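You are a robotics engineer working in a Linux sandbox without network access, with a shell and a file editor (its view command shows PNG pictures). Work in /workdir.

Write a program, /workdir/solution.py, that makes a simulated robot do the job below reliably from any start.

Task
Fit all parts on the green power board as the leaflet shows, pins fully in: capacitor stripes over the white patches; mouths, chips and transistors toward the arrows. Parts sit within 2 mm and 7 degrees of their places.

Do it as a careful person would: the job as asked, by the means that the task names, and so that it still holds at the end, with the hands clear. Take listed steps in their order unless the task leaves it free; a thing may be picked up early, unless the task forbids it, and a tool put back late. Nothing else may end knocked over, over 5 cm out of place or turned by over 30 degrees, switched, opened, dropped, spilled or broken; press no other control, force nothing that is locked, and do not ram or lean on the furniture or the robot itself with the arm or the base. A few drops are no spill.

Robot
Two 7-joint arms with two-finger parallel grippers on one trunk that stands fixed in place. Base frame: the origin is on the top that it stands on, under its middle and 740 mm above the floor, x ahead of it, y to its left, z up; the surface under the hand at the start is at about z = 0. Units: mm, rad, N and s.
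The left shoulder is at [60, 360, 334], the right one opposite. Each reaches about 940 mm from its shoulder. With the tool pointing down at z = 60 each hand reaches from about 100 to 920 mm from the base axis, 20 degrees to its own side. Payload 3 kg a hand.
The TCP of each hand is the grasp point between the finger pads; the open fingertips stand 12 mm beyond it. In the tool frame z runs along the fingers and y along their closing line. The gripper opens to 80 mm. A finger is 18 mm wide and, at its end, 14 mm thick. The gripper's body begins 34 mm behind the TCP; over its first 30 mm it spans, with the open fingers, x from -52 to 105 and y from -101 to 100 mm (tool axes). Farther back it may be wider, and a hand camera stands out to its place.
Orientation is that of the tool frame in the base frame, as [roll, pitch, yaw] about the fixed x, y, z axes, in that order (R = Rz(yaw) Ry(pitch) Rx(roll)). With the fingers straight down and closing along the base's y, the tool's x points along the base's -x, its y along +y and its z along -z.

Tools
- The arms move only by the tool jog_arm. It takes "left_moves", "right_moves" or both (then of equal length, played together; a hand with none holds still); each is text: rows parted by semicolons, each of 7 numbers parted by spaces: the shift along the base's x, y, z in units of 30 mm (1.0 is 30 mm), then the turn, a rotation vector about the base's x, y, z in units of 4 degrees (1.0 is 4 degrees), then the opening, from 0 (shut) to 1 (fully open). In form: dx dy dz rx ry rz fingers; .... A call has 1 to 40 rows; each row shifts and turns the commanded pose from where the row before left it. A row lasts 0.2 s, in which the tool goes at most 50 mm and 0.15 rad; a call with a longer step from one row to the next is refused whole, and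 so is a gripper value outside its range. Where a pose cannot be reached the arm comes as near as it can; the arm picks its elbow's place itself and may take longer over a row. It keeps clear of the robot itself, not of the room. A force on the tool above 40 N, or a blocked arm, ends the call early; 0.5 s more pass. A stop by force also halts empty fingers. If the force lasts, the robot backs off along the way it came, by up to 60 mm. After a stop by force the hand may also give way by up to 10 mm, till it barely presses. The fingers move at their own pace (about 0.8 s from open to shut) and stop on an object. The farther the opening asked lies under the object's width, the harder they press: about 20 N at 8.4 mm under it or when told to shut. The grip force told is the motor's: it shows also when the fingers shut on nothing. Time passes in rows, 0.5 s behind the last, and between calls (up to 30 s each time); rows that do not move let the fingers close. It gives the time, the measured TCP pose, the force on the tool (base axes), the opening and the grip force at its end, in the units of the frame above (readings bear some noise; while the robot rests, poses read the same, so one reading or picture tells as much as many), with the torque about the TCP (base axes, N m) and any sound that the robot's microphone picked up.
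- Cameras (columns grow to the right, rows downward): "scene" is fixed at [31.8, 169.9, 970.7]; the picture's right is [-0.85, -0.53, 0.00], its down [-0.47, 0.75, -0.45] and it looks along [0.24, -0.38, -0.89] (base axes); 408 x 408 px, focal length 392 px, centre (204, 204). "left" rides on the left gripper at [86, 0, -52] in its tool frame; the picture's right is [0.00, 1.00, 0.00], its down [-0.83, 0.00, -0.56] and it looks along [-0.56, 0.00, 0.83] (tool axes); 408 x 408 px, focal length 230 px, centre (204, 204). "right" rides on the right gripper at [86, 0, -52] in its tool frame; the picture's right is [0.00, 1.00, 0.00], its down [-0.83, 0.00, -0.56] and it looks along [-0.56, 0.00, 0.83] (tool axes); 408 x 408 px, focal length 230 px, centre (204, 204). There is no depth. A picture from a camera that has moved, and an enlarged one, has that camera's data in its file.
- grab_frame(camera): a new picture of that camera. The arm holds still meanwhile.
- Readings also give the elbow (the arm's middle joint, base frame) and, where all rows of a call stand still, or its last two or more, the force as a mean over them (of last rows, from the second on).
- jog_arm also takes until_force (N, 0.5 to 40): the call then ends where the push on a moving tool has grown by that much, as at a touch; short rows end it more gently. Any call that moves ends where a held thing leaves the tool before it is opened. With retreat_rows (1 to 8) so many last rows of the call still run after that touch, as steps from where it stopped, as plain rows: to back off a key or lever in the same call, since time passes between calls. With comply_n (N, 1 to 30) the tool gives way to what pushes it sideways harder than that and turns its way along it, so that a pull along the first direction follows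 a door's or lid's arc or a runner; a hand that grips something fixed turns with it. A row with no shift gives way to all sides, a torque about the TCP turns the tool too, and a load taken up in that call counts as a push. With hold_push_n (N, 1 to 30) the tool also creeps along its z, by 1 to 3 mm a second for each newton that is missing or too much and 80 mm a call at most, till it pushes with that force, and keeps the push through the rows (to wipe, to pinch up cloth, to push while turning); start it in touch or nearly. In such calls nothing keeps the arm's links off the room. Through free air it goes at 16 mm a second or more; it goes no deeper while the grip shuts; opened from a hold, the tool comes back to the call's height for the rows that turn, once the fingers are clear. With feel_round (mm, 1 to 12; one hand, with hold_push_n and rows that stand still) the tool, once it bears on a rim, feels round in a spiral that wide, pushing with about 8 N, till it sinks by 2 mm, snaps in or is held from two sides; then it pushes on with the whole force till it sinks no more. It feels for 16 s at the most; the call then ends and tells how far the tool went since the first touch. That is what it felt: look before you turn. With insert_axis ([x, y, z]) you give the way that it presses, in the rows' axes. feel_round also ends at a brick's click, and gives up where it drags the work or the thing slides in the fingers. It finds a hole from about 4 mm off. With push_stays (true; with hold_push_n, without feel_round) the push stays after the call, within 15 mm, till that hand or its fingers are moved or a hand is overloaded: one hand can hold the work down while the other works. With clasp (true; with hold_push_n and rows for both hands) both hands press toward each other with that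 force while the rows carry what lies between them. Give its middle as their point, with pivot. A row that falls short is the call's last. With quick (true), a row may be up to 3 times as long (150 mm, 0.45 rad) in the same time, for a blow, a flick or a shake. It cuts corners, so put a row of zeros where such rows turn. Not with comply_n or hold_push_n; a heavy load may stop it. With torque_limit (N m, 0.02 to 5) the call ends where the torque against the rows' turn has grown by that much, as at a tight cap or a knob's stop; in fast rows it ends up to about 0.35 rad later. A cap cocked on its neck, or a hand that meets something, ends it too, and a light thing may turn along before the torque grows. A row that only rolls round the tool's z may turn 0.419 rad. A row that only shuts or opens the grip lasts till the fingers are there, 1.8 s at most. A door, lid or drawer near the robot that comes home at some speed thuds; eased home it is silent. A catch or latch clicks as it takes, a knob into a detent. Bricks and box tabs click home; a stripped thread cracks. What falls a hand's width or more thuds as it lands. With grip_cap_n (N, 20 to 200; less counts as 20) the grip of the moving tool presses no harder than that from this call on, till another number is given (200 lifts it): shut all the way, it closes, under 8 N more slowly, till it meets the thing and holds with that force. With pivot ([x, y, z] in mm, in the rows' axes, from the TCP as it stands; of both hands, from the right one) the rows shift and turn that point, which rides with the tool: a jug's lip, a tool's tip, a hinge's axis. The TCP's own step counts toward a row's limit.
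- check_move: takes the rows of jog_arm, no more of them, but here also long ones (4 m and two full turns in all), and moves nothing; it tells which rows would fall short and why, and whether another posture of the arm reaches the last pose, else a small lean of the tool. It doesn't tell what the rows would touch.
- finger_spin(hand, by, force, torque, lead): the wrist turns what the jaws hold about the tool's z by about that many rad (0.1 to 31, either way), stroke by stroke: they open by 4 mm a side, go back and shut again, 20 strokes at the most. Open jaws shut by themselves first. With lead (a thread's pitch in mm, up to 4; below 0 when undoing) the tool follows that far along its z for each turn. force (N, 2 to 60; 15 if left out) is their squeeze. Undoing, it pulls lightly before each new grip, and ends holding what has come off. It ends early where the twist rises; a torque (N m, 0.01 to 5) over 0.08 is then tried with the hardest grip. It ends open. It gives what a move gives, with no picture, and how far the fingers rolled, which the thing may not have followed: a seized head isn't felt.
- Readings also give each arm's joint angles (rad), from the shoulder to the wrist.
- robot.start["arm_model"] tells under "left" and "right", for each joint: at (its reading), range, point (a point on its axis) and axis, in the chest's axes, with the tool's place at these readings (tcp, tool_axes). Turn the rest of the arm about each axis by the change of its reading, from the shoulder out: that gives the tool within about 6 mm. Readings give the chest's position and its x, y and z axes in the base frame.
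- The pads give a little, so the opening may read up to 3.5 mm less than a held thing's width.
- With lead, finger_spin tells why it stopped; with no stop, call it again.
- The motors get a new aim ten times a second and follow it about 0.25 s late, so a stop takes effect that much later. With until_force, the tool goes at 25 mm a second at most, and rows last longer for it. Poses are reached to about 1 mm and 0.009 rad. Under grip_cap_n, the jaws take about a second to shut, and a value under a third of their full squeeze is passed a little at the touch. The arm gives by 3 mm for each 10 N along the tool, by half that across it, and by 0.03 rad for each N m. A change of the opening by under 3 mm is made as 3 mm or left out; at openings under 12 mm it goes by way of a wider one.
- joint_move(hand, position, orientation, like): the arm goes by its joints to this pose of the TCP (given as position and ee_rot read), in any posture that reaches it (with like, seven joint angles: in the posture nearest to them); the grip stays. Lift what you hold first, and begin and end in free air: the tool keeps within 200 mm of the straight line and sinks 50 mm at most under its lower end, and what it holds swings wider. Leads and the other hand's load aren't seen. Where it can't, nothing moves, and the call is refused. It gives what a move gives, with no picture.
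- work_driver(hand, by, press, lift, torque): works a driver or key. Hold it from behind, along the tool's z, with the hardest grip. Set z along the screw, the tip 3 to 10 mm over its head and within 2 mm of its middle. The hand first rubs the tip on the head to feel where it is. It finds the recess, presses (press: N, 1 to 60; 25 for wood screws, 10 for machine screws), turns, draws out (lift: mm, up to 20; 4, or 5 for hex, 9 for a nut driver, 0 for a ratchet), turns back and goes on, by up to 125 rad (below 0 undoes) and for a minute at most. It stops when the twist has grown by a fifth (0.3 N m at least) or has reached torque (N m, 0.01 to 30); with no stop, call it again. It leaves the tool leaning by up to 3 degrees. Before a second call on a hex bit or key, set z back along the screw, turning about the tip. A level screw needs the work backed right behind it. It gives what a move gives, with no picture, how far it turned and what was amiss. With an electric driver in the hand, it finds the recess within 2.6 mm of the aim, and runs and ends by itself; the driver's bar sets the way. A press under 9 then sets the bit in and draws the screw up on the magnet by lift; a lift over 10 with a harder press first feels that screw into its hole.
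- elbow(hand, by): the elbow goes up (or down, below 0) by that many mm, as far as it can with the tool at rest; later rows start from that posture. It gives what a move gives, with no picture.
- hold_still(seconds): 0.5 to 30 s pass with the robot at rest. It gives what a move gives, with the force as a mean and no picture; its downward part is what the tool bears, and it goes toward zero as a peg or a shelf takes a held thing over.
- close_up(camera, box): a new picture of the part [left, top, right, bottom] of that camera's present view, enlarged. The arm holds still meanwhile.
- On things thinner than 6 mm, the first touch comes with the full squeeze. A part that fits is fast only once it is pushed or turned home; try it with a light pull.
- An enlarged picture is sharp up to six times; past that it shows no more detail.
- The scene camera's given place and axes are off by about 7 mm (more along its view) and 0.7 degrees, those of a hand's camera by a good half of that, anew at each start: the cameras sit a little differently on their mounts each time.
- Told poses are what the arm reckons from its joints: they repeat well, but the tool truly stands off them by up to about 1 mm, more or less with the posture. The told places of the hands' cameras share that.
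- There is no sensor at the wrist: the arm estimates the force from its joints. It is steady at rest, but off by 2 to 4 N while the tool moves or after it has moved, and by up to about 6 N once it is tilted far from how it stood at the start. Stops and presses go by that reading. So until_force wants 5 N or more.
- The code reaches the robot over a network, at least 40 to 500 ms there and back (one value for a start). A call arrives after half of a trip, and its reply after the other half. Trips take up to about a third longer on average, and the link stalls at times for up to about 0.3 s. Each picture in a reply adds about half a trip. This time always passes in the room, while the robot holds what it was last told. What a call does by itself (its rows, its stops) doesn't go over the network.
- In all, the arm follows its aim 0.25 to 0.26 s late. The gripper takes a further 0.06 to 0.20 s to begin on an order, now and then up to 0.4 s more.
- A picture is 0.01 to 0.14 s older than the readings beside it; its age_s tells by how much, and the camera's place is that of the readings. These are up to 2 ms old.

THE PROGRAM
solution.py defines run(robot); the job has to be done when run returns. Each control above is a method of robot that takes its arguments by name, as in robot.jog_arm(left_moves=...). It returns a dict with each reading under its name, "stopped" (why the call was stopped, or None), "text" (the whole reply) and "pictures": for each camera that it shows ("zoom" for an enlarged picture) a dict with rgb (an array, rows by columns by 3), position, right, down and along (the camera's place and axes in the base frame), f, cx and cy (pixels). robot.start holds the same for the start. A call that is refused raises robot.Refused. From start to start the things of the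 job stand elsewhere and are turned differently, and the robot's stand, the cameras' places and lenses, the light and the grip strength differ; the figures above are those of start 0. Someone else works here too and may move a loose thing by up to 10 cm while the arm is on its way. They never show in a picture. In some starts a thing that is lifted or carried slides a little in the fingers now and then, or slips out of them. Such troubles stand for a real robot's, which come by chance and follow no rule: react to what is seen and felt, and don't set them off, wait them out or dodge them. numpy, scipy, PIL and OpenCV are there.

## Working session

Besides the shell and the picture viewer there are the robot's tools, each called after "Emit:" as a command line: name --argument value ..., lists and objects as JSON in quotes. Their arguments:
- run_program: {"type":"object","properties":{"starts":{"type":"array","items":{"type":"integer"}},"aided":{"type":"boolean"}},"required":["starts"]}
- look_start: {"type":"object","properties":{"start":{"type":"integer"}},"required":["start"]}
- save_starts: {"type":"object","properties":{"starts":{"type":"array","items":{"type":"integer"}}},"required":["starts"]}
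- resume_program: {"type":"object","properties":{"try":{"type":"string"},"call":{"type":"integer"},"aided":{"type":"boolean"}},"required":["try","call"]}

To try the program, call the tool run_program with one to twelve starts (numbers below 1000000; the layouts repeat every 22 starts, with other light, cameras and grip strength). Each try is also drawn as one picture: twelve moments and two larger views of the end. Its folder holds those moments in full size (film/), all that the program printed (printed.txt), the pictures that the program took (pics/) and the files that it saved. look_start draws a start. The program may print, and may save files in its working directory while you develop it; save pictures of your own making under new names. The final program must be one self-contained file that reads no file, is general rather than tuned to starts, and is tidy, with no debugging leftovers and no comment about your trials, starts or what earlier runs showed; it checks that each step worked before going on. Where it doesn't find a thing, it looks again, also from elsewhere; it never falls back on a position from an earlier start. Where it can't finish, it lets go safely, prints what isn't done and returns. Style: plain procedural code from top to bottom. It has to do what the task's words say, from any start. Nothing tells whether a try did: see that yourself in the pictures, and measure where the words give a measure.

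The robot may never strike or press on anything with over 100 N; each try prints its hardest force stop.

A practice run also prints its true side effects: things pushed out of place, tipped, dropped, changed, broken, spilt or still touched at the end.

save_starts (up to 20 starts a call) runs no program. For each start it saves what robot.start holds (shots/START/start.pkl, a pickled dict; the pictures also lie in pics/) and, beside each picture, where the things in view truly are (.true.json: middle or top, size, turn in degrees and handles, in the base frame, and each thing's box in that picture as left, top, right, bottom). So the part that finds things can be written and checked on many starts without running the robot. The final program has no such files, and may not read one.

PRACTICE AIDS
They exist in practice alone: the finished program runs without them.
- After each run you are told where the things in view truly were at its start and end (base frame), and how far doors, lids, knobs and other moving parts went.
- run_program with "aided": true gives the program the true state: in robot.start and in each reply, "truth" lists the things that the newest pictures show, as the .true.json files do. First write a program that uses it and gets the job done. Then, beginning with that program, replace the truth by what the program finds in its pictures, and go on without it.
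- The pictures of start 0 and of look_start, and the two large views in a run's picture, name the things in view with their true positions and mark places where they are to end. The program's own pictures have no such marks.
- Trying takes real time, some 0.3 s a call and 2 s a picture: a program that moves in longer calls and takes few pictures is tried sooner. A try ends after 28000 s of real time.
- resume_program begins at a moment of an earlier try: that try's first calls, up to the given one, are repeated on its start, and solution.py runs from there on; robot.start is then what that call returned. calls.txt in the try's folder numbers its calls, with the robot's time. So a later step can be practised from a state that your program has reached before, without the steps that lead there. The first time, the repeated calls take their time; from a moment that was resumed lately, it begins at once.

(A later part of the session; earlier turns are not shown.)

```bash
cd /workdir; cat src/p7_plan.py
```

```text
# ---------------------------------------------------------------- choosing grips
# A grip is a dict: the tool's pose in the part's frame, the part's width there, and a cost.

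STANDOFF = 45  # from here the hand looks at a part before it closes in
APPROACH = 110  # from here it comes straight at the other hand
HOVER = 44  # a part's height over its place, clear of all that is fitted
SPARE = 9  # how much wider than a part the fingers are while it changes hands
RELEASE = 5  # how much they open over the board


def pad_contact(kind, pose):
    """The grip with this tool pose, centred on the part, or None if the pads would not hold there."""
    skin = MODELS[kind]["skin"]
    x, y, z = carry(inverse(pose), skin[:, :3]).T
    passed = (np.abs(x) < 9.8) & (z < 12.5)
    if passed.sum() < 20:
        return None
    low, high = y[passed].min(), y[passed].max()
    facing, pad = skin[:, 3:6] @ pose[:3, 1], (np.abs(x) < 9) & (z < 12) & (z > -8)
    flat = np.c_[skin[:, :3] @ np.cross(pose[:3, 1], [0, 0, 1]), skin[:, 2]]
    patches = [flat[pad & (y > high - 1.4) & (facing > 0.9)], flat[pad & (y < low + 1.4) & (facing < -0.9)]]
    if min(map(len, patches)) < 8:
        return None
    first, last = np.maximum(*(p.min(0) for p in patches)) - 0.5, np.minimum(*(p.max(0) for p in patches)) + 0.5
    across, upward = last - first
    if across < 4 or upward < 5 or kind in ROUND and min(-first[0], last[0]) < 3:
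        return None
    cost = max(7 - across, 0) / 4 + max(16 - across, 0) / 40 + max(13 - upward, 0) / 10
    return dict(pose=pose @ shift(0, (low + high) / 2, 0), width=high - low, cost=cost)


def grip_poses(kind, slants, levels):
    """Tool poses that come at the part's axis at these slants from its top, and at these levels."""
    for closing, slant, level in itertools.product(range(0, 360, 15 if kind in ROUND else 90), slants, levels):
        yield turn("z", closing) @ shift(0, 0, level) @ turn("y", slant) @ DOWN @ shift(0, 0, -6), slant


def hand_room(T, opening, margin):
    """How far the hand is over what lies under it, with this margin round the fingers."""
    return min(headroom(carry(T, finger_skin(opening)), margin), headroom(carry(T, PALM_SKIN), 3))


def seat_effort(hand, number, grip):
    """What it costs to set a part into its place with this grip, or None if that can't be done."""
    seat = S["board"] @ place_pose(number) @ grip["pose"]
    if seat[2, 2] > -0.8 or hand_room(seat, grip["width"] + RELEASE, 1) < 1.2:
        return None
    work = effort(hand, [seat, shift(0, 0, HOVER) @ seat])
    return None if work is None else work + 0.5 * (hand_room(seat, grip["width"] + RELEASE, 3) < 1.2)


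def seating_grips(number):
    """The grips from the top with which either hand can set a part into its place, the best first."""
    kind, found = PLACES[number][0], []
    for pose, slant in grip_poses(kind, (0, -12, 12, -24, 24), np.arange(9, 2 * MODELS[kind]["middle"][2], 2.5)):
        grip = pad_contact(kind, pose)
        for hand in HANDS if grip else ():
            work = seat_effort(hand, number, grip)
            if work is not None:
                found.append(dict(grip, hand=hand, use="seat", cost=grip["cost"] + work + abs(slant) / 25))
    return sorted(found, key=lambda grip: grip["cost"])


def lifted(T):
    """Where a part is taken from this pose: mostly up, and somewhat back along the fingers."""
    return shift(0, 0, 25) @ back(T, 25)


def pick_cost(hand, pose, grip):
    """The grip with its opening and its cost for taking up a part that lies at this pose, or None."""
    T = pose @ grip["pose"]
    lean = angle(T[:3, 2], [0, 0, -1])
    for spare, margin, extra in ((10, 3, 0), (7, 3, 0.2), (6, 1, 0.6), (4, 1, 1.2)) if lean < 52 else ():
        if all(hand_room(back(T, d), grip["width"] + spare, margin) > 0.9 for d in (0, 12, 25, STANDOFF)):
            work = effort(hand, [T, back(T, STANDOFF), lifted(T)])
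            if work is None:
                return None
            return dict(grip, hand=hand, opening=grip["width"] + spare, cost=grip["cost"] + work + extra + (lean / 35) ** 2)
    return None


def picking_grips(kind, pose):
    """All grips with which either hand can take up a part as it lies, the best first."""
    height, found = 2 * MODELS[kind]["middle"][2], []
    slants = [sign * slant for slant in (15, 30, 45, 60, 75, 90, 100, 110, 120, 135, 160) for sign in (1, -1)] + [0, 180]
    for grip_pose, slant in grip_poses(kind, slants, (-2.5, 0, height / 2, height - 8, height)):
        T = pose @ grip_pose
        if T[2, 2] > -0.62:
            continue
        width = (pad_contact(kind, grip_pose) or {"width": None})["width"]
        for margin in (3, 1) if width else ():
            short = 1.2 - min(headroom(carry(T, finger_skin(width + spare)), margin) for spare in (0, 5, 10 if margin == 3 else 6))
            grip = short < 9 and pad_contact(kind, back(grip_pose, max(short, 0) / -T[2, 2]))
            options = [pick_cost(hand, pose, grip) for hand in HANDS] if grip else []
            if any(options):
                found += filter(None, options)
                break
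    return sorted(found, key=lambda grip: grip["cost"])


def rough_grips(kind, pose):
    """Grips from any side, which hold a part just well enough to move it out of a tight spot."""
    model, found = MODELS[kind], []
    points = carry(pose, np.vstack([model["skin"][:, :3], model["pins"], model["tips"]]))
    middle = carry(pose, model["middle"])
    for heading, lean, aside in itertools.product(range(0, 360, 10), (0, -15, -25, 15, 30, 42), (0, -7, 7)):
        T = placed(turn("z", heading) @ turn("y", lean) @ DOWN, middle) @ shift(aside, 0, -7)
        along = np.abs(T[:3, 1] @ pose[:3, :3])
        askew = np.degrees(np.arccos(min(1, max(along[2], np.hypot(*along[:2]) if kind in ROUND else along[:2].max()))))
        x, y, z = carry(inverse(T), points).T
        passed = (np.abs(x) < 10) & (z < 13)
        if passed.sum() < 20:
            continue
        low, high = y[passed].min(), y[passed].max()
        T = T @ shift(0, (low + high) / 2, 0)
        short = max(0, 1.2 - min(headroom(carry(T, finger_skin(high - low + spare)), 1) for spare in (0, 6))) / -T[2, 2]
        pad = (np.abs(x) < 9) & (z + short < 10.5)
        if short < 9 and (pad & (y < low + 1.5)).any() and (pad & (y > high - 1.5)).any():
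            cost = 2 + (askew / 22) ** 2 + short / 4 + abs(aside) / 10 + 1.5 * (along[2] > 0.7)
            grip = dict(pose=inverse(pose) @ back(T, short), width=high - low, cost=cost, rough=True)
            found += filter(None, [pick_cost(hand, pose, grip) for hand in HANDS])
    return sorted(found, key=lambda grip: grip["cost"])


def sticks_in_foam(kind, pose):
    tips = carry(pose, MODELS[kind]["tips"])
    low = tips[tips[:, 2] < FOAM_TOP + 1.5]
    return pose[2, 2] > 0.6 and S["foam"][map_cells(low[:, None] + 3 * BALL)].any()


def prying_grips(kind, pose):
    """Grips with which a part is levered out of the foam over its own edge, or at least part of the way."""
    model, found = MODELS[kind], []
    sole = model["skin"][model["skin"][:, 2] < 1.5, :3]
    for grip_pose, slant in grip_poses(kind, (-48, -42, -35, -24, -12, 0, 12, 24, 35, 42, 48), (8.5, 11, 13, 16)):
        grip = pad_contact(kind, grip_pose)
        options = list(filter(None, [pick_cost(hand, pose, grip) for hand in HANDS])) if grip else []
        for sign in (1, -1) if options else ():
            way = sign * np.cross(grip_pose[:3, 1], [0, 0, 1])
            edge, toward = (sole @ way).max(), pose[:3, :3] @ way
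            lever = edge - (np.hypot(*model["tips"][0, :2]) if kind in ROUND else (model["tips"] @ way).max())
            needed = np.arctan2(PIN_LENGTH, lever) + 0.06 + np.arcsin(toward[2])
            path = [pose @ twist(np.cross([0, 0, 1], way) * k, edge * way) @ shift(*-edge * way) @ grip["pose"]
                    for k in np.linspace(0, max(needed, 0.1), 9)[1:]]
            path = list(itertools.takewhile(
                lambda T: all(hand_room(P, options[0]["opening"], 1) > 0.9 for P in (T, back(T, STANDOFF), lifted(T))), path))
            backing = S["foam"][map_cells(pose[:3, 3] + (edge + np.arange(70)[:, None]) * toward)].mean()
            for option in options if len(path) > 3 else ():
                work = effort(option["hand"], path[::2] + [lifted(path[-1])])
                if work is not None:
                    whole = len(path) == 8 and backing > 0.2
                    cost = option["cost"] + work + 2 * needed + 3 * (1 - backing) + 5 * (not whole) - len(path) / 2
                    found.append(dict(option, path=path, whole=whole, use="pry", cost=cost + 0.7 * (abs(slant) > 25)))
    return found


def box_distance(points, boxes):
    return np.maximum(boxes[:, 0::2] - points[:, None], points[:, None] - boxes[:, 1::2]).max(2).min()


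def hands_fit(giving, taking):
    """Whether two hands can hold one part with these grips, and come and go without touching."""
    for palms in (False, True):
        for still, moving in ((giving, taking), (taking, giving)):
            points = np.vstack([finger_skin(still["width"])] + [PALM_SKIN] * palms)
            boxes = np.vstack([finger_boxes(moving["width"], moving["width"] + SPARE)] + [PALM] * palms) - [0, 0, 0, 0, 40, 0]
            if box_distance(carry(inverse(moving["pose"]) @ still["pose"], points), boxes) < 2:
                return False
    return True


def finger_clash(giving, taking):
    """A quick test that sorts out most pairs of grips: whether the fingertips are in each other's way."""
    tips = [(x, y * (giving["width"] / 2 + 7), z) for x in (-9, 9) for y in (-1, 1) for z in (0, 6, 12)]
    boxes = finger_boxes(taking["width"], taking["width"] + SPARE)
    return box_distance(carry(inverse(taking["pose"]) @ giving["pose"], tips), boxes) < 2


def best_taking(giving, seating, near=None):
    """The best of the seating grips with which the other hand can take a part over, if possible near a given one."""
    for taking in seating if near is None else sorted(seating, key=lambda grip: grip["cost"] + apart(grip["pose"], near)[1] / 40):
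        if taking["hand"] != giving["hand"] and not finger_clash(giving, taking) and hands_fit(giving, taking):
            return taking
    return None


def has_failed(hand, T, failed):
    return any(hand == other and apart(T, at)[0] < 25 and apart(T, at)[1] < 20 for other, at in failed)


def untried(grips, pose, failed, ready):
    """The grips unlike those that have failed, the best first; those that a ready hand has little way to cost less."""
    found = []
    for grip in filter(None, grips):
        T = pose @ grip["pose"]
        if not has_failed(grip["hand"], T, failed):
            detour = 0 if ready is None else min(apart(T, tool(ready))[1] / 50, 0.8) if grip["hand"] == ready else 1
            found.append(dict(grip, cost=grip["cost"] + detour))
    return sorted(found, key=lambda grip: grip["cost"])


def choose_grip(kind, pose, seating, failed, ready=None):
    """The best grip for a loose part. Its "use" is "seat", "hand over", "move", "pry" or "slide"."""
    if sticks_in_foam(kind, pose):
        return next(iter(untried(prying_grips(kind, pose), pose, failed, ready)), None)
    options = untried([pick_cost(grip["hand"], pose, grip) for grip in seating], pose, failed, ready)
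    picking = untried(picking_grips(kind, pose), pose, failed, ready)
    options += [dict(grip, use="move", cost=grip["cost"] + 4) for grip in picking[:1]]
    for grip in [grip for grip in picking if grip["pose"][2, 2] > -0.3 and grip["pose"][2, 0] < 0][:40]:
        if grip["cost"] + 0.5 + seating[0]["cost"] > min(option["cost"] for option in options):
            break
        taking = best_taking(grip, seating)
        if taking:
            options.append(dict(grip, use="hand over", cost=grip["cost"] + taking["cost"] + 0.5))
    options = options or [dict(grip, use="move") for grip in untried(rough_grips(kind, pose), pose, failed, ready)]
    return min(options, key=lambda grip: grip["cost"]) if options else choose_slide(kind, pose, failed)


def choose_slide(kind, pose, failed):
    """For a part that no grip gets at: where shut fingers can press on it, and the way on which they draw it out."""
    H, points = S["heights"][0], carry(pose, MODELS[kind]["skin"][::3, :3])
    middle, ground = carry(pose, MODELS[kind]["middle"]), max(points[:, 2].min(), 0) + 3
    tall, low = (cv2.distanceTransform((H < z).astype(np.uint8), cv2.DIST_L2, 5) for z in (60, ground))
    ways = []
    for heading, length in itertools.product(range(0, 360, 15), (20, 35, 50, 70)):
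        way = carry(turn("z", heading), [length, 0, 0])
        if all(H[map_cells(points + way * k)].max() < ground for k in np.linspace(12 / length, 1, 6)):
            cell = map_cells(middle + way)
            ways.append((length / 400 - min(tall[cell] / 110, 1) - min(low[cell] / 45, 1), way))
    tops = points[points[:, 2] > points[:, 2].max() - 2.5]
    tops = [tops[np.argmin(np.linalg.norm(tops - middle - carry(turn("z", h), [r, 0, 0]), axis=1))]
            for r, h in [(0, 0)] + [(r, h) for r in (7, 12) for h in range(0, 360, 60)]]
    tries = sum(np.linalg.norm(at[:3, 3] - middle) < 35 for _, at in failed)
    for _, way in sorted(ways, key=lambda item: item[0])[tries:][:12]:
        for top, lean, heading in itertools.product(tops, (0, -15, -25, 20, 40), range(0, 360, 15)):
            T = placed(turn("z", heading) @ turn("y", lean) @ DOWN, top) @ shift(-9 * np.sign(lean), 0, -12)
            poses = [back(T, STANDOFF), T, shift(*way / 2) @ T, shift(*way) @ T, lifted(shift(*way) @ T)]
            if all(hand_room(P, 0, 3) > 3.5 for P in poses):
                works = {hand: effort(hand, poses) for hand in HANDS if not has_failed(hand, T, failed)}
                hands = sorted((hand for hand in works if works[hand] is not None), key=works.get)
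                if hands:
                    return dict(pose=inverse(pose) @ T, hand=hands[0], use="slide", way=way, width=0, opening=0, cost=9)
    return None


def free_spots():
    """Spots of the bare mat with room round them, those within easy reach of both arms first."""
    spots = np.array([(x, y, 0.0) for x in range(180, 600, 20) for y in range(-420, 421, 20)])
    spots = spots[S["heights"][20][map_cells(spots[:, None] + np.array([(x, y, 0) for x, y in arc(14, step=45)]))].max(1) < 1]
    tall = cv2.distanceTransform((S["heights"][0] < 60).astype(np.uint8), cv2.DIST_L2, 5)[map_cells(spots)]
    costs, chosen = np.hypot(spots[:, 0] - 400, spots[:, 1]) + 4 * np.maximum(130 - tall, 0), []
    for spot in spots[np.argsort(costs)]:
        if all(np.linalg.norm(spot - other) > 50 for other in chosen):
            chosen.append(spot)
    return chosen[:10]


def rest_spot(hand, kind, grip, seating):
    """A pose of the tool at which it can leave the held part on free ground, to be taken up better from there."""
    model, pose = MODELS[kind], tool(hand) @ inverse(grip["pose"])
    up, options = -grip["pose"][:3, 2], []
    sides = [unit(up * [1, 1, 0])] if kind in ROUND else [sign * axis for axis in np.eye(3)[:2] for sign in (1, -1)]
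    sides = [side for side in (np.eye(3)[2], -np.eye(3)[2], *sides) if side @ up > 0.7] or [up]
    rests_at = [twist(unit(np.cross(pose[:3, :3] @ side, [0, 0, 1])) * np.radians(angle(pose[2, :3], side))) @ pose for side in sides]
    for spot in free_spots():
        for rest, heading in itertools.product(rests_at, range(0, 360, 45)):
            there = placed(turn("z", heading) @ rest, spot) @ shift(*-model["middle"])
            there = shift(0, 0, -carry(there, model["corners"])[:, 2].min()) @ there
            T = there @ grip["pose"]
            short = max(0, 1.5 - hand_room(T, grip["width"] + SPARE, 3))
            T = shift(0, 0, short) @ T
            work = effort(hand, [T, back(T, STANDOFF), shift(0, 0, STANDOFF) @ T]) if short < 10 else None
            if work is not None:
                options.append((work + short / 3 + len(options) / 16, T, there))
        if len(options) > 16:
            break
    options.sort(key=lambda option: option[0])
    for _, T, there in options[:10] if seating else ():
        if (choose_grip(kind, there, seating, []) or {}).get("use") in ("seat", "hand over"):
            return T, there
    return options[0][1:] if options else None


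def meeting(poses):
    """A pose of a part at which each hand can take its pose relative to it (given by hand), or None."""
    a, b = poses["left"][:3, 2], poses["right"][:3, 2]
    across = unit(b - a)
    up = unit(np.cross(np.cross(across, -a - b + 0.01 * poses["left"][:3, 0]), across))
    level = np.eye(4)
    level[:3, :3] = np.cross(across, up), across, up
    spots = carry(S["board"], [(x, y, 150) for x in (-280, -230, -330, -400, 280, 230, 330) for y in (35, 90)])
    best = (np.inf, None)
    for spot in sorted(spots, key=lambda p: np.hypot(p[0] - 400, p[1])):
        for heading, pitch, roll in itertools.product((0, -25, 25), (0, -25), (0, -20, 20)):
            part = placed(turn("z", heading) @ turn("y", pitch) @ turn("x", roll) @ level, spot)
            ways = {hand: [part @ poses[hand], back(part @ poses[hand], APPROACH)] for hand in HANDS}
            cost = (abs(heading) + abs(pitch) + abs(roll)) / 150
            if cost > best[0] or not all(hand_is_clear(hand, T, 20) for hand in HANDS for T in ways[hand]):
                continue
            works = [effort(hand, ways[hand]) for hand in HANDS]
            if None not in works and cost + max(works) < best[0]:
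                if arm_room("left", posture("left", ways["left"][1]), posture("right", ways["right"][0])) > 25:
                    best = (cost + max(works), part)
        if best[0] < 0.5:
            break
    return best[1]
```

```bash
cd /workdir; cat src/p8_act.py
```

```text
# ---------------------------------------------------------------- taking a part up

def set_fingers(hand, opening):
    S["opening"][hand] = min(opening, 80)
    command("jog_arm", **{hand + "_moves": "0 0 0 0 0 0 %.4f" % (S["opening"][hand] / 80)})


def holds(hand, grip):
    """Whether the shut fingers stand about as wide as the part is."""
    if grip.get("rough"):
        return gap(hand) > 5
    return max(grip["width"] - 5, 0.7) < gap(hand) < max(grip["width"] + 3, 8)


def let_go(hand, spare):
    S["held"][hand] = None
    set_fingers(hand, max(gap(hand) + 2 + spare, 13))


def remember(kind, pose, first=True):
    """Notes a loose part, as the first or last of its kind to be looked at, and as a thing in the way."""
    rank = 0 if first else sum(not fit["rival"] and quality(fit) > 1 for fit in S["seen"])
    S["seen"].insert(rank, dict(kind=kind, pose=pose, score=500, colours=1, edges=1, rival=False))
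    footprint = np.zeros(MAP_SIZE, np.float32)
    draw_part(footprint, kind, shift(0, 0, 5) @ pose)
    S["clutter"][(footprint > 0) & (S["furniture"] == 0)] = 1
    map_heights()


def look_again(hand, fits, far):
    """The part's fit to a picture from far and a new one by the hand over it, or None if it is gone."""
    kind = fits[0]["kind"]
    views = [dict(far, slack=np.eye(3)), photograph(hand, middle_of(fits[0]), 36)]
    fit = best_twin(max((refine(kind, fit["pose"], views) for fit in fits), key=merit), views, 5)
    grounded = set_down(kind, fit["pose"], views[1]["camera"][:3, 3])
    if abs(grounded[2, 3] - fit["pose"][2, 3]) < 5:
        fit = refine(kind, grounded, views, (2, 1.2, 0.7), fit["wobble"], (4, 4, 0.15, 0.3, 0.3, 0.3))
    near = judge(kind, fit["pose"], views[1:])
    return fit if near["edges"] + 0.25 * near["colours"] > 0.27 else None


def close_in(fits, view, seating, failed):
    """Brings a hand over a part and looks again from there; gives the grip, or None, and the part's pose."""
    kind, pose, ready, looks = fits[0]["kind"], fits[0]["pose"], None, 0
    for _ in range(9):
        grip = choose_grip(kind, pose, seating, failed, ready)
        if grip is None:
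            break
        hand, T = grip["hand"], back(pose @ grip["pose"], STANDOFF)
        near = hand == ready and (apart(tool(hand), T)[1] < 35 or looks > 2)
        work_with(hand)
        if not travel(hand, T):
            failed.append((hand, pose @ grip["pose"]))
            continue
        set_fingers(hand, grip["opening"])
        if near:
            return grip, pose
        fits = [look_again(hand, fits, view)]
        if fits[0] is None:
            if looks_differ(kind, pose):
                failed.append((hand, pose @ grip["pose"]))
            break
        pose, ready, looks = fits[0]["pose"], hand, looks + 1
    return None, pose


def looks_differ(kind, pose):
    """Counts a close look that didn't show a part here; tells whether that has happened before."""
    S["unseen"].append(pose)
    return sum(apart(pose, other)[0] < 8 for other in S["unseen"]) > 1


def take_hold(grip, kind, pose):
    """Moves in from the standoff and shuts the fingers; tells whether they hold the part."""
    hand, T = grip["hand"], pose @ grip["pose"]
    follow(hand, [T], step=5, until_force=12)
    if apart(tool(hand), T)[0] < 2.5:
        set_fingers(hand, 0)
        if holds(hand, grip):
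            S["held"][hand] = kind
            return True
        set_fingers(hand, grip["opening"])
    follow(hand, [back(T, STANDOFF)], step=15)
    return False


def foam_has_moved(hand):
    """Whether the hand's camera shows foam where the bench had none."""
    view = photograph(hand, carry(tool(hand) @ S["mount"][hand], [0, 0, 100]), 200)
    ground = on_level(view, pixel_grid(view), FOAM_TOP)
    ahead = carry(inverse(view["camera"]), ground)[..., 2]
    astray = (likeness(view["rgb"], "foam") > 0.5) & (view["pads"] > 0) & (grown(S["foam"], 12)[map_cells(ground)] == 0)
    return (astray & open_bench(view) & (ahead > 0) & (ahead < 350)).mean() > 0.02


def pry(grip, kind):
    """Levers the held part out of the foam and lifts it, or else lets go of it; gives the part's pose."""
    hand = grip["hand"]
    grip = dict(grip, seen=own_fit(kind, grip, held_view(hand, hand, kind, grip)), gap=gap(hand))
    follow(hand, grip["path"], step=0.8)
    T = S["aim"][hand]
    if grip["whole"] and apart(T, grip["path"][-1])[1] < 3 and not has_slipped(grip, kind, 4, 8):
        follow(hand, [shift(0, 0, 25) @ T], step=5, until_force=9)
        if S["held"][hand] and not S["reading"]["stopped"] and not foam_has_moved(hand):
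            return tool(hand) @ inverse(grip["pose"])
        follow(hand, [T], step=5, until_force=9)
    let_go(hand, grip["opening"] - grip["width"] - 1)
    follow(hand, [back(S["aim"][hand], STANDOFF)], step=12)
    return T @ inverse(grip["pose"])


def slide(grip, pose):
    """Presses lightly on a part with the shut fingers and draws it out of a tight spot; gives its new pose."""
    hand, T = grip["hand"], pose @ grip["pose"]
    follow(hand, [back(T, 6)], step=10, until_force=15)
    follow(hand, [shift(0, 0, -3) @ T], step=1, until_force=9)
    start = tool(hand)
    follow(hand, [shift(*grip["way"]) @ S["aim"][hand]], step=4, until_force=20)
    pose = shift(*(tool(hand) - start)[:2, 3], 0) @ pose
    follow(hand, [shift(0, 0, 8) @ S["aim"][hand], lifted(S["aim"][hand])], step=12)
    return pose


def fetch(fits, view, seating, failed):
    """Takes up a part and gives the grip; or else tries to make it easier to take up, and gives None."""
    kind = fits[0]["kind"]
    grip, pose = close_in(fits, view, seating, failed)
    if grip is None:
        remember(kind, pose, first=False)
        return None
    hand, T = grip["hand"], pose @ grip["pose"]
    if grip["use"] == "slide":
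        pose = slide(grip, pose)
    elif take_hold(grip, kind, pose):
        if grip["use"] == "pry":
            pose, grip = pry(grip, kind), dict(grip, use="seat")
        else:
            follow(hand, [shift(0, 0, 6) @ T, lifted(T)], step=12)
        if S["held"][hand]:
            return grip
        S.pop("lost at", None)
    failed.append((hand, T))
    remember(kind, pose)
    return None


def put_down(grip, kind, seating):
    """Leaves the held part on free ground or, if there is no way to any, on what is under it."""
    hand = grip["hand"]
    work_with(hand)
    for wish in (seating, None):
        T, pose = rest_spot(hand, kind, grip, wish) or (None, None)
        if T is not None and travel(hand, shift(0, 0, STANDOFF) @ T):
            follow(hand, [shift(0, 0, 12) @ T], step=12, until_force=12)
            break
        park(hand)
    else:
        T = placed(S["aim"][hand], [*S["aim"][hand][:2, 3], 15])
    if S["held"][hand]:
        follow(hand, [shift(0, 0, 0.3) @ T], step=2, until_force=7)
        pose = tool(hand) @ inverse(grip["pose"])
        let_go(hand, SPARE)
        follow(hand, [back(S["aim"][hand], STANDOFF)], step=15)
        remember(kind, pose)


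# ---------------------------------------------------------------- the part in the hand

def held_view(holder, camera, kind, grip):
    """A picture of the held part by either hand's camera, in the frame of the tool that holds it."""
    view = photograph(camera, carry(tool(holder) @ inverse(grip["pose"]), MODELS[kind]["middle"]), 33)
    T = inverse(tool(holder))
    return dict(view, camera=T @ view["camera"], blinds=[(T @ B, pack) for B, pack in view["blinds"]],
                slack=T[:3, :3] * (camera != holder), up=T[:3, 2])


def measure_held(kind, grip, views):
    """The grip as the pictures show it, or None if they don't show the part in the fingers."""
    guess, trust = inverse(grip["pose"]), (3, 1, 3, 0.1, 0.3, 0.3)
    fit = refine(kind, guess, views, trust=trust)
    if fit["edges"] < 0.45:
        slips = [shift(x, 0, z + 6) @ turn("y", degrees) @ shift(0, 0, -6) @ guess
                 for x, z in ((0, 0), (5, 0), (-5, 0), (0, 5), (0, -5)) for degrees in (0, -20, 20, -40, 40)]
        slips = sorted((refine(kind, T, views, (3, 2), trust=trust) for T in slips), key=lambda f: -f["score"])
        fit = max(fit, refine(kind, slips[0]["pose"], views, trust=trust), key=lambda f: f["score"])
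    fit = best_twin(fit, views, 10, (0,), trust=trust)
    return dict(grip, pose=inverse(fit["pose"])) if convincing(fit) else None


def meet(holder, grip, other_pose):
    """Brings the held part to where the other hand can get to this pose on it, and that hand near."""
    other = OTHER[holder]
    station = meeting({holder: grip["pose"], other: other_pose}) if S["held"][holder] else None
    if station is None:
        return False
    if apart(S["aim"][holder], station @ grip["pose"])[1] > 20 or apart(S["aim"][holder], station @ grip["pose"])[0] > 30:
        work_with(holder)
    return travel(holder, station @ grip["pose"]) and S["held"][holder] and travel(other, back(station @ other_pose, APPROACH))


def hand_over(grip, kind, seating):
    """Passes the part to the other hand. Gives the grip of whichever hand had it last."""
    giver, taker = grip["hand"], OTHER[grip["hand"]]
    taking = best_taking(grip, seating)
    for _ in range(4):
        if taking is None or not meet(giver, grip, taking["pose"]):
            break
        S["opening"][taker] = taking["width"] + SPARE
        follow(taker, [back(S["aim"][taker], STANDOFF - APPROACH)], step=20)
        measured = measure_held(kind, grip, [held_view(giver, camera, kind, grip) for camera in HANDS])
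        if measured:
            grip, pose = measured, tool(giver) @ inverse(measured["pose"])
            taking = best_taking(grip, seating, inverse(pose) @ tool(taker))
            if taking and apart(tool(taker), pose @ taking["pose"])[1] < 30:
                S["opening"][taker] = taking["width"] + SPARE
                follow(taker, [back(pose @ taking["pose"], 25)], step=12)
                if take_hold(dict(taking, opening=taking["width"] + SPARE), kind, pose):
                    let_go(giver, SPARE - 2)
                    follow(giver, [back(S["aim"][giver], 30), back(S["aim"][giver], APPROACH)], step=20)
                    return taking
        follow(taker, [back(S["aim"][taker], APPROACH - STANDOFF)], step=20)
        if not measured:
            break
    return grip


def inspect(grip, kind):
    """Shows the held part to the other hand's camera from two sides; gives the true grip, or None."""
    holder, viewer = grip["hand"], OTHER[grip["hand"]]
    foot = inverse(grip["pose"])[2, 3]
    poses = [shift(0, 0, foot + 12) @ turn("x", 180) @ turn("z", side) @ turn("y", -100) @ DOWN @ shift(0, 0, -45)
             for side in range(0, 360, 15)]
    near = inverse(tool(holder)) @ tool(viewer)
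    for V in [min(poses, key=lambda V: apart(V, near)[1])] * int(np.linalg.norm(near[:3, 3]) < 200) + poses[6::12] + poses[::12]:
        if meet(holder, grip, grip["pose"] @ V):
            break
    else:
        return None
    S["opening"][viewer] = 60
    follow(viewer, [back(S["aim"][viewer], -APPROACH)], step=30)
    views = [held_view(holder, camera, kind, grip) for camera in (holder, viewer)]
    ends = S["arms"][holder]["range"][6]
    roll = -150 if joints(holder)[6] > ends.mean() else 150
    follow(holder, [S["aim"][holder] @ turn("z", roll * k) for k in (0.5, 1)])
    views.append(held_view(holder, viewer, kind, grip))
    follow(viewer, [back(S["aim"][viewer], APPROACH)], step=30)
    measured = S["held"][holder] and measure_held(kind, grip, views)
    return dict(measured, seen=own_fit(kind, measured, views[0]), gap=gap(holder)) if measured else None


def own_fit(kind, grip, view):
    """The part's pose in the hand as that hand's camera alone has it."""
    return refine(kind, inverse(grip["pose"]), [view], (2, 1.2, 0.7), trust=(0.5, 0.5, 0.5, 0.02, 0.02, 0.02))


# ---------------------------------------------------------------- setting a part into its place

def sight_place(hand, number, grip):
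    """The place's pose as this arm reckons it here, from the rings round its holes."""
    board = S["board of"][hand]
    place = board @ place_pose(number)
    hover = shift(0, 0, HOVER) @ place @ grip["pose"]
    aside = (place[:3, 3] - (hover @ S["mount"][hand])[:3, 3]) * [1, 1, 0]
    free = [n for n in range(len(PLACES)) if n not in S["fitted"]]
    expected = carry(board, holes(free))
    expected = expected[np.linalg.norm(expected - place[:3, 3], axis=1) < 45]
    for share in (0.9, 0.6, 0.3, 0):
        T = shift(*aside * share + [0, 0, 12]) @ hover
        row = project(dict(S["lens"][hand], camera=T @ S["mount"][hand]), place[:3, 3])[1]
        if (row > 35 and hand_is_clear(hand, T, 6) or share == 0) and effort(hand, [T]) is not None and travel(hand, T):
            rings = find_rings(photograph(hand, place[:3, 3], 42), place[:3, 3], 50)
            i, j = pair_up(expected, rings, 3.5, 0.7)
            if len(i):
                return shift(*(rings[j] - expected[i]).mean(0)) @ place
    return place


def settle(hand, T):
    """Moves to a pose and takes out what the joints' play leaves over."""
    follow(hand, [T], step=12)
    for _ in range(2):
        error = (T[:3, 3] - tool(hand)[:3, 3]) * [1, 1, 0]
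        if np.linalg.norm(error) > 0.25:
            follow(hand, [shift(*0.8 * error) @ S["aim"][hand]])


def peck(hand, seat):
    """Lowers the part till it touches, at spot after spot, until its pins go in; tells whether they did."""
    offsets = [(0, 0), *arc(0.9, step=60, end=300), *arc(1.7, start=15, step=30)]
    for x, y in offsets:
        T = shift(x, y, 0) @ seat
        follow(hand, [placed(T, [*S["aim"][hand][:2, 3], T[2, 3] + PIN_LENGTH + 2])])
        settle(hand, shift(0, 0, PIN_LENGTH + 2) @ T)
        for force in (6, 9):
            follow(hand, [placed(T, [*S["aim"][hand][:2, 3], T[2, 3] - 2.5])], step=1, until_force=force)
            height = tool(hand)[2, 3] - seat[2, 3]
            if height < 1 or PIN_LENGTH - 1.5 < height < PIN_LENGTH + 0.5:
                break
        if height < 2 or not S["held"][hand]:
            return height < 2
    return False


def has_slipped(grip, kind, distance, degrees):
    """Whether the hand's own camera shows the part otherwise than when it was measured."""
    hand = grip["hand"]
    if not S["held"][hand] or abs(gap(hand) - grip["gap"]) > 1:
        return True
    now = own_fit(kind, grip, held_view(hand, hand, kind, grip))
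    moved, turned = apart(grip["seen"]["pose"], now["pose"])
    return moved > distance or turned > degrees or now["edges"] < 0.5 * grip["seen"]["edges"]


def set_in(grip, kind, number):
    """Takes the held part to its place and lowers it in; tells whether it went in."""
    hand = grip["hand"]
    work_with(hand)
    seat = sight_place(hand, number, grip) @ grip["pose"]
    if not S["held"][hand] or not travel(hand, shift(0, 0, HOVER) @ seat) or has_slipped(grip, kind, 0.8, 2.5):
        return False
    done = follow(hand, [shift(0, 0, 14) @ seat], step=8, until_force=12) and peck(hand, seat) and not has_slipped(grip, kind, 2, 7)
    if done:
        let_go(hand, RELEASE - 1)
    follow(hand, [shift(0, 0, HOVER + 6 + seat[2, 3] - S["aim"][hand][2, 3]) @ S["aim"][hand]], step=12)
    return done


def seatable(grip, number):
    """The measured grip, or the same on the part turned round where that is as good, if it can seat the part."""
    for degrees in (0, 180) if PLACES[number][0] in EITHER_WAY else (0,):
        flip = turn("z", degrees)
        turned = dict(grip, pose=flip @ grip["pose"], seen=dict(grip["seen"], pose=grip["seen"]["pose"] @ flip))
        if seat_effort(grip["hand"], number, turned) is not None:
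            return turned
    return None


def deliver(grip, number, seating):
    """Sets a held part into its place and gives the hand that did it; or else puts the part down and gives None."""
    kind = PLACES[number][0]
    if grip["use"] == "hand over":
        grip = hand_over(grip, kind, seating)
    for _ in range(4 if grip["use"] == "seat" else 0):
        measured = S["held"][grip["hand"]] and inspect(grip, kind)
        if not measured:
            break
        grip = seatable(measured, number)
        if grip is None:
            grip = measured
            break
        if set_in(grip, kind, number):
            return grip["hand"]
    if S["held"][grip["hand"]]:
        put_down(grip, kind, seating)
    return None


# ---------------------------------------------------------------- the job

def sits(number, view):
    """Whether a picture shows the part fully down in its place and the right way round."""
    kind, board = PLACES[number][0], S["board of"][view["hand"]]
    place = board @ place_pose(number)
    others = [(board @ place_pose(n), MODELS[PLACES[n][0]]["pack"]) for n in S["fitted"] if n != number]
    view = dict(view, blinds=view["blinds"] + [(T, pack) for T, pack in others if apart(T, place)[0] < 75])
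    fit = refine(kind, place, [view], trust=(0.15, 0.15, 3, 0.03, 0.03, 0.03))
    turned = judge(kind, fit["pose"] @ turn("z", 180), [view])
    moved, tilted = apart(fit["pose"], place)
    return convincing(fit) and moved < 2 and tilted < 6 and turned["score"] < fit["score"] + 10


def confirm(number, hand=None):
    """Whether a part sits in its place, as the hand over it or a camera from one of several sides shows."""
    middle = carry(S["board"] @ place_pose(number), MODELS[PLACES[number][0]]["middle"])
    if hand and sits(number, photograph(hand, middle, 36)):
        return True
    for stand in ((150, 65), (170, 90), (190, 50)):
        view = look(middle, 36, [stand] + FROM_NEAR)
        if view and sits(number, view):
            return True
    return False


def fit_part(number):
    """Finds a part for this place and fits it, starting over where a step goes wrong."""
    kind, failed, seating = PLACES[number][0], [], seating_grips(number)
    for _ in range(16 if seating else 0):
        found = locate(kind)
        if found is None:
            break
        grip = fetch(*found, seating, failed)
        hand = grip and deliver(grip, number, seating)
        if hand:
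            S["fitted"].append(number)
            map_heights()
            if confirm(number, hand):
                return True
            S["fitted"].remove(number)
            S["lost at"] = (S["board"] @ place_pose(number))[:3, 3]
            remember(kind, S["board"] @ place_pose(number))
    return False


def prepare(robot):
    """Finds the board, learns the cameras' mounts and looks over the bench."""
    S.update({"robot": robot, "reading": robot.start, "working": "right", "fitted": [], "seen": [], "unseen": []})
    S.update(held={hand: None for hand in HANDS}, aim={hand: tool(hand) for hand in HANDS},
             opening={hand: gap(hand) for hand in HANDS})
    read_arm_model()
    read_mounts()
    for hand in HANDS:
        park(hand)
    if not find_board():
        return False
    S["board of"] = {hand: S["board"] for hand in HANDS}
    map_furniture()
    map_heights()
    for hand in HANDS[::-1]:
        calibrate(hand)
    S["board"] = S["board of"]["right"]
    map_furniture()
    map_heights()
    survey(list(SHAPES), SURVEY, FROM_ABOVE)
    return True
```

```bash
cd /workdir; cat dev/dbg.py dev/e3.py dev/load.py dev/o.py dev/p.py dev/sub.py; ls runs | tail -30; ls runs/020_start5 | head -50
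```

```text
import time as _t, pickle as _pk, collections as _co, traceback as _tb, re as _re, zlib as _z
np.set_printoptions(precision=2,suppress=True,linewidth=160)
_T=_co.defaultdict(lambda:[0,0.]); _LOG=open('log.txt','w'); _PF=open('pics.pkl','wb'); _EF=open('ev.pkl','wb'); _D=[0]; _NP=[0]; _CNT=_co.Counter()
_NAMES={'blue relay':'relay','yellow film capacitor':'film capacitor','large transformer':'transformer','red control card':'control card'}
def log(*a): print('%4d %4.0f'%(S.get('calls',0),S['reading']['t']),' '*_D[0],*a,file=_LOG,flush=True)
_command=command
def command(name,**k):
    t=_t.time(); held=dict(S['held'])
    try: r=_command(name,**k); S['calls']=S.get('calls',0)+1
    except S['robot'].Refused as e:
        log('REFUSED',name,k.get('hand'),np.round(k.get('position',0)),str(e)[:70]); raise
    finally: _T[name][0]+=1; _T[name][1]+=_t.time()-t
    if r.get('truth') is not None: S['truth']=r['truth']
    if r.get('stopped') and 'as much as was asked' not in r['stopped']:
        log('STOP',name,S.get('tag'),r['stopped'][:110],tool('left')[:3,3].round(),tool('right')[:3,3].round()); _CNT['STOP']+=1
    if held!=S['held']: log('LOST',S.get('tag'),held,S['lost at'].round()); _CNT['LOST']+=1
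    m=_re.search(r'[^.\n]*(thud|sound|click|crack)[^.\n]*',r.get('text',''))
    if m: log('SOUND',m.group(0)[:120]); _CNT['SOUND']+=1
    return r
_photograph=photograph
def photograph(hand,target,radius):
    v=_photograph(hand,target,radius); v['n']=_NP[0]; _NP[0]+=1
    d={k:x for k,x in v.items() if k not in('bare','pads')}
    _pk.dump(dict(d,rgb=cv2.imencode('.png',v['rgb'].round().astype(np.uint8))[1],truth=S.get('truth'),target=np.array(target),tag=S.get('tag'),call=S['calls'],joints={h:joints(h) for h in HANDS},tools={h:tool(h) for h in HANDS},gaps={h:gap(h) for h in HANDS},fitted=list(S['fitted'])),_PF); _PF.flush(); return v
def _slim(x):
    if isinstance(x,dict): return {k:_slim(v) for k,v in x.items() if k not in('rgb','bare','pads')}
    if isinstance(x,(list,tuple)): return [_slim(v) for v in x[:6]]
    return x
def _true(kind,p):
    c=[(np.linalg.norm(np.array(x['centre'])[:2]-p[:2]),i) for i,x in enumerate(S.get('truth') or []) if _NAMES.get(x['name'],x['name'])==kind and 'centre' in x]
    return (min(c)[0],S['truth'][min(c)[1]]) if c else (None,None)
def _say(x):
    if isinstance(x,dict) and 'score' in x:
        return '<%s %s t%.0f s%.0f c%.2f e%.2f p%.2f>'%(x['kind'][:7],' '.join('%.0f'%v for v in middle_of(x)),angle(x['pose'][:3,2],[0,0,1]),x['score'],x['colours'],x['edges'],x.get('pins',0))
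    if isinstance(x,dict) and 'width' in x: return '{%s %s w%.0f%s c%.1f %s sl%.0f cl%.0f}'%(x.get('hand')[0],x.get('use','B')+'R'*bool(x.get('rough')),x['width'],'+%.0f'%(x['opening']-x['width']) if 'opening' in x else '',x['cost'],' '.join('%.1f'%v for v in x['pose'][:3,3]),angle(x['pose'][:3,2],[0,0,-1]),np.degrees(np.arctan2(-x['pose'][0,1],x['pose'][1,1])))
    if isinstance(x,dict) and 'camera' in x: return 'pic%d'%x['n']
    if isinstance(x,np.ndarray): return '('+' '.join('%.0f'%v for v in (x[:3,3] if x.shape==(4,4) else x.ravel()))+')'
    if isinstance(x,(list,tuple)): return '['+' '.join(_say(v) for v in x[:3])+']' if len(x)<5 and not(x and isinstance(x[0],dict) and 'score' in x[0]) else '[%d %s]'%(len(x),_say(x[0]))
    return str(x)
def _wrap(name,args=(),tag=False,only=None,extra=None):
    f=globals()[name]
    def g(*a,**k):
        old=S.get('tag'); t=_t.process_time(); c=S.get('calls',0); n=_NP[0]
        if tag: S['tag']=name
        _D[0]+=1
        try: r=f(*a,**k)
        finally: _D[0]-=1; S['tag']=old
        if only is None or only(r):
            _CNT[name]+=1
            log(name,*[_say(a[i]) for i in args],'->',_say(r),extra(a,r) if extra else '','p%d-%d'%(n,_NP[0]-1) if _NP[0]>n else '','cpu%.0f'%(_t.process_time()-t) if _t.process_time()-t>8 else '')
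            _pk.dump((name,_slim(a),_slim(r),c,S.get('calls',0),list(S['fitted']),n,_NP[0]),_EF); _EF.flush()
        return r
    globals()[name]=g
def _vs(f):
    d,x=_true(f['kind'],middle_of(f))
    return '' if d is None else 'T:d%.0f dz%.0f t%d'%(d,carry(f['pose'],MODELS[f['kind']]['middle']-[0,0,2.2])[2]-x['centre'][2],x.get('tilt',-1))
_gaps=lambda a,r:'g%.1f/%.1f'%(gap('left'),gap('right'))
_wrap('examine',(0,),True,extra=lambda a,r:_vs(r[0][0]) if r else _vs(a[0]))
_wrap('look_again',(),True,extra=lambda a,r:_vs(r or a[1][0]))
for _n,_a in (('take_hold',()),('pry',()),('hand_over',()),('inspect',())): _wrap(_n,_a,True,extra=_gaps)
for _n,_a in (('survey',()),('scan',(0,)),('scan_board',()),('slide',(1,)),('put_down',()),('set_in',(2,)),('sight_place',()),('peck',()),('calibrate',(0,)),('has_slipped',())): _wrap(_n,_a,True)
for _n,_a in (('foam_has_moved',()),('measure_held',(2,)),('own_fit',()),('seating_grips',(0,)),('sits',(0,1))): _wrap(_n,_a)
_wrap('choose_grip',(),only=lambda r:_D[0]<2 and S.get('tag')!='put_down')
for _n,_a in (('travel',(0,1)),('meet',(0,)),('meeting',()),('rest_spot',()),('seatable',()),('look',(0,)),('park',(0,)),('convincing',())): _wrap(_n,_a,only=lambda r,_n=_n:(r is None or r is False or r is np.False_) and _n!='convincing')
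_follow=follow
def follow(hand,poses,step=42.,**o):
    r=_follow(hand,poses,step,**o)
    if S.get('tag') in('slide','pry') or not r: log('follow',hand[0],r,o.get('until_force',''),'off',difference(poses[-1],tool(hand))[:3].round(1),'F',S['reading'][hand+'_wrist_force'],'' if r or S['reading']['stopped'] else ' '.join(_re.findall(r'[^.\n]*(?:short|would meet|reach)[^.\n]*',S['reading']['text']))[:140])
    return r
def _verdict(n):
    kind=PLACES[n][0]; P=S['board']@place_pose(n); d,x=_true(kind,P[:3,3])
    if d is None or d>20: return None,'?'
    m=180 if kind in EITHER_WAY else 360; e=(x['yaw']-np.degrees(np.arctan2(P[1,0],P[0,0]))+m/2)%m-m/2
    return d<3 and abs(e)<7 and x['tilt']<5 and x['foot_top_z'][0]<19.5,'d%.1f y%.0f t%d z%d'%(d,e,x['tilt'],x['foot_top_z'][0])
_confirm=confirm
def confirm(n,hand=None):
    S['tag']='confirm'; r=_confirm(n,hand); S['tag']=None; ok,text=_verdict(n); log('CONFIRM',n,r,'truth',ok,text)
    if ok is not None and ok!=r: _CNT['wrong verdict %d'%n]+=1
    return r if not TRUST_TRUTH or not S.get('truth') else (r or ok is not False) if ok is not False or r else False
def checkpoint():
    keep={k:v for k,v in S.items() if k not in('robot','reading','heights','furniture','truth')}
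    open('cp%d.pkl'%S['calls'],'wb').write(_z.compress(_pk.dumps(keep),1))
_locate=locate
def locate(kind):
    checkpoint(); log('--- locate',kind); return _locate(kind)
_fit_part=fit_part
def fit_part(n):
    t=S['reading']['t']; c=_CNT.copy(); log('=====',n,PLACES[n][0]); r=_fit_part(n); d=_CNT-c
    log('RESULT',n,r,'%.0fs'%(S['reading']['t']-t),' '.join('%s%d'%(k,d[k]) for k,lim in(('examine',1),('pry',0),('slide',0),('put_down',0),('inspect',1),('peck',1),('survey',0),('LOST',0),('STOP',0),('travel',0)) if d[k]>lim)); return r
def restore(robot,path):
    S.update(_pk.loads(_z.decompress(open(path,'rb').read()))); S.update(robot=robot,reading=robot.start); f,c=S['foam'],S['clutter']
    map_furniture(); S.update(foam=f,clutter=c); map_heights()
TRUST_TRUTH=True
def run(robot):
    import glob
    if robot.start['t']>1: restore(robot,glob.glob('/workdir/runs/%s/cp%d.pkl'%RESUME)[0])
    else: prepare(robot)
    try:
        for n in NUMBERS:
            if n not in S['fitted']: fit_part(n)
        S['tag']='end'
        for x,e in ((-60,90),(60,90),(-60,55),(60,55)): look(carry(S['board'],[x,0,35]),85,[(230,e)]+FROM_NEAR)
        for h in HANDS: park(h)
    except Exception: log(_tb.format_exc()); print(_tb.format_exc()[-500:])
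    checkpoint(); print('missing',[n for n in NUMBERS if n not in S['fitted']],'cpu',round(_t.process_time()))
NUMBERS=list(range(19))
import glob as _g,time
exec(open('/workdir/dev/o.py').read())
for _f in sorted(_g.glob('/workdir/src/p*.py')): exec(compile(open(_f).read(),_f,'exec'))
SILK=np.ones(3)
NAMES={'blue relay':'relay','yellow film capacitor':'film capacitor','large transformer':'transformer','red control card':'control card'}
def V(p): return mark_bench(dict(p,rgb=p["rgb"].astype(np.float32),blinds=p.get("blinds",[(S["board"],CARRIER)])))
def world(D):
    S.update(D['S']); S['fitted']=[]; S['seen']=[]; map_furniture(); [note_bench(V(p)) for p in D['pics'] if p['tag']=='survey']; map_heights()
def overlay(fit,view,size=300,rad=32,draw=True,gam=.75):
    m=MODELS[fit['kind']]; view=shifted(view,fit['wobble']); c=carry(fit['pose'],m['middle']); px=project(view,c); s=size/2/(view['f']*rad/np.linalg.norm(c-view['camera'][:3,3]))
    A=np.array([[s,0,size/2-s*px[0]],[0,s,size/2-s*px[1]]]); im=cv2.warpAffine(view['rgb'],A,(size,size),flags=cv2.INTER_CUBIC); im=(255*(np.clip(im,0,255)/255)**gam).astype(np.uint8)
    if draw:
      for me,col in ((measure_edges,(0,255,255)),(measure_pins,(255,0,255))):
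        r=me(m,fit['pose'],view,.6)
        for p,e,o in zip(project(view,r[:,:3])@A[:,:2].T+A[:,2],r[:,7],r[:,6]):
            cv2.circle(im,(int(p[0]*16),int(p[1]*16)),12,col if e>.25 and abs(o)<.4 else (255,60,0),-1,cv2.LINE_AA,4)
      cv2.putText(im,'%.0f c%.2f e%.2f p%.2f'%(fit['score'],fit['colours'],fit['edges'],fit['pins']),(2,12),0,.42,(255,255,255))
    return im
def desc(f):
    T=f['pose']; return '%-16s %s tilt %.0f sc %.0f c%.2f e%.2f p%.2f'%(f['kind'],carry(T,MODELS[f['kind']]['middle']-[0,0,2.2]).round(1),angle(T[:3,2],[0,0,1]),f['score'],f['colours'],f['edges'],f['pins'])
def state(run,call=10**9):
    S.update(cp(run,call)); f,c=S['foam'],S['clutter']; map_furniture(); S.update(foam=f,clutter=c); map_heights()
def at(p):
    S['reading']={}
    for h in HANDS: S['reading'].update({h+'_position':p['tools'][h][:3,3],h+'_ee_rot':Rotation.from_matrix(p['tools'][h][:3,:3]).as_euler('xyz'),h+'_joint angles':p['joints'][h],h+'_finger_gap':p['gaps'][h]}); S['aim'][h]=p['tools'][h]
import pickle,sys,glob,zlib,numpy as np,cv2
np.set_printoptions(precision=2,suppress=True,linewidth=170)
def show(im,n='a'): cv2.imwrite(f'/workdir/v/{n}.png',np.clip(im,0,255).astype(np.uint8)[...,::-1] if im.ndim==3 else np.clip(im,0,255).astype(np.uint8))
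def mont(ims,cols,n='a'):
    ims=list(ims)
    while len(ims)%cols: ims.append(ims[0]*0)
    show(np.vstack([np.hstack(ims[i:i+cols]) for i in range(0,len(ims),cols)]),n)
def stream(path):
    out=[]
    with open(path,'rb') as f:
        while True:
            try: out.append(pickle.load(f))
            except Exception: return out
class Pics(list):
    def __getitem__(s,i):
        p=list.__getitem__(s,i); return dict(p,rgb=cv2.imdecode(p['rgb'],1))
def rundir(run): return glob.glob(f'/workdir/runs/{run}')[0] if glob.glob(f'/workdir/runs/{run}') else glob.glob(f'/workdir/runs/{run}*')[0]
def cps(run): return sorted(int(f.split('/cp')[-1][:-4]) for f in glob.glob(rundir(run)+'/cp*.pkl'))
def cp(run,call=10**9): return pickle.loads(zlib.decompress(open(rundir(run)+'/cp%d.pkl'%max([c for c in cps(run) if c<=call] or cps(run)[:1]),'rb').read()))
def dump(run):
    d=rundir(run)
    if glob.glob(d+'/dump.pkl'): return pickle.load(open(d+'/dump.pkl','rb'))
    return dict(pics=Pics(stream(d+'/pics.pkl')),ev=stream(d+'/ev.pkl'))
exec(open('/workdir/dev/o.py').read())
D=dump(sys.argv[1]); ims=[]; cols=int(sys.argv[2]); sz=min(408,1224//cols)
for n in sys.argv[3:]:
    p=D['pics'][int(n)]; im=cv2.resize((255*(p['rgb']/255.)**.75).astype(np.uint8),(sz,sz),interpolation=cv2.INTER_AREA)
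    cv2.putText(im,'%s %s %s'%(n,p['hand'][0],p['tag']),(2,14),0,.5,(255,255,0)); ims.append(im)
mont(ims,cols)
def sub(path, *pairs):
    s=open('/workdir/'+path).read()
    for a,b in pairs:
        assert s.count(a)==1,(path,a,s.count(a))
        s=s.replace(a,b)
    open('/workdir/'+path,'w').write(s)
def redef(path,name,text):
    import re
    s=open('/workdir/'+path).read(); i=s.index('def %s('%name); m=re.search(r'\n\n\n|\n*\Z',s[i:]); 
    t=text.strip('\n'); j=i+m.start()
    open('/workdir/'+path,'w').write(s[:i]+t+s[j:] if t else (s[:i]+s[j:].lstrip('\n')).rstrip('\n')+'\n')
002_start1
004_start21
005_start21
006_start21
007_start21
008_start21
009_start21
010_start21
011_start0
011_start4
012_start0
012_start12
012_start15
012_start7
013_start15
013_start4
014_start4
015_start4
016_start4
017_start4
018_start4
019_start4
020_start4
020_start5
calls.txt
cp208.pkl
cp210.pkl
cp212.pkl
cp214.pkl
cp216.pkl
cp218.pkl
cp220.pkl
cp222.pkl
cp224.pkl
cp226.pkl
cp228.pkl
cp230.pkl
cp232.pkl
cp234.pkl
cp236.pkl
cp238.pkl
cp258.pkl
cp279.pkl
cp285.pkl
cp292.pkl
cp299.pkl
cp321.pkl
cp334.pkl
cp353.pkl
cp361.pkl
cp390.pkl
cp397.pkl
cp416.pkl
cp421.pkl
cp423.pkl
cp432.pkl
cp434.pkl
cp473.pkl
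cp480.pkl
cp490.pkl
cp56.pkl
ev.pkl
film
film.png
log.txt
pics
pics.pkl
printed.txt
solution.py
```

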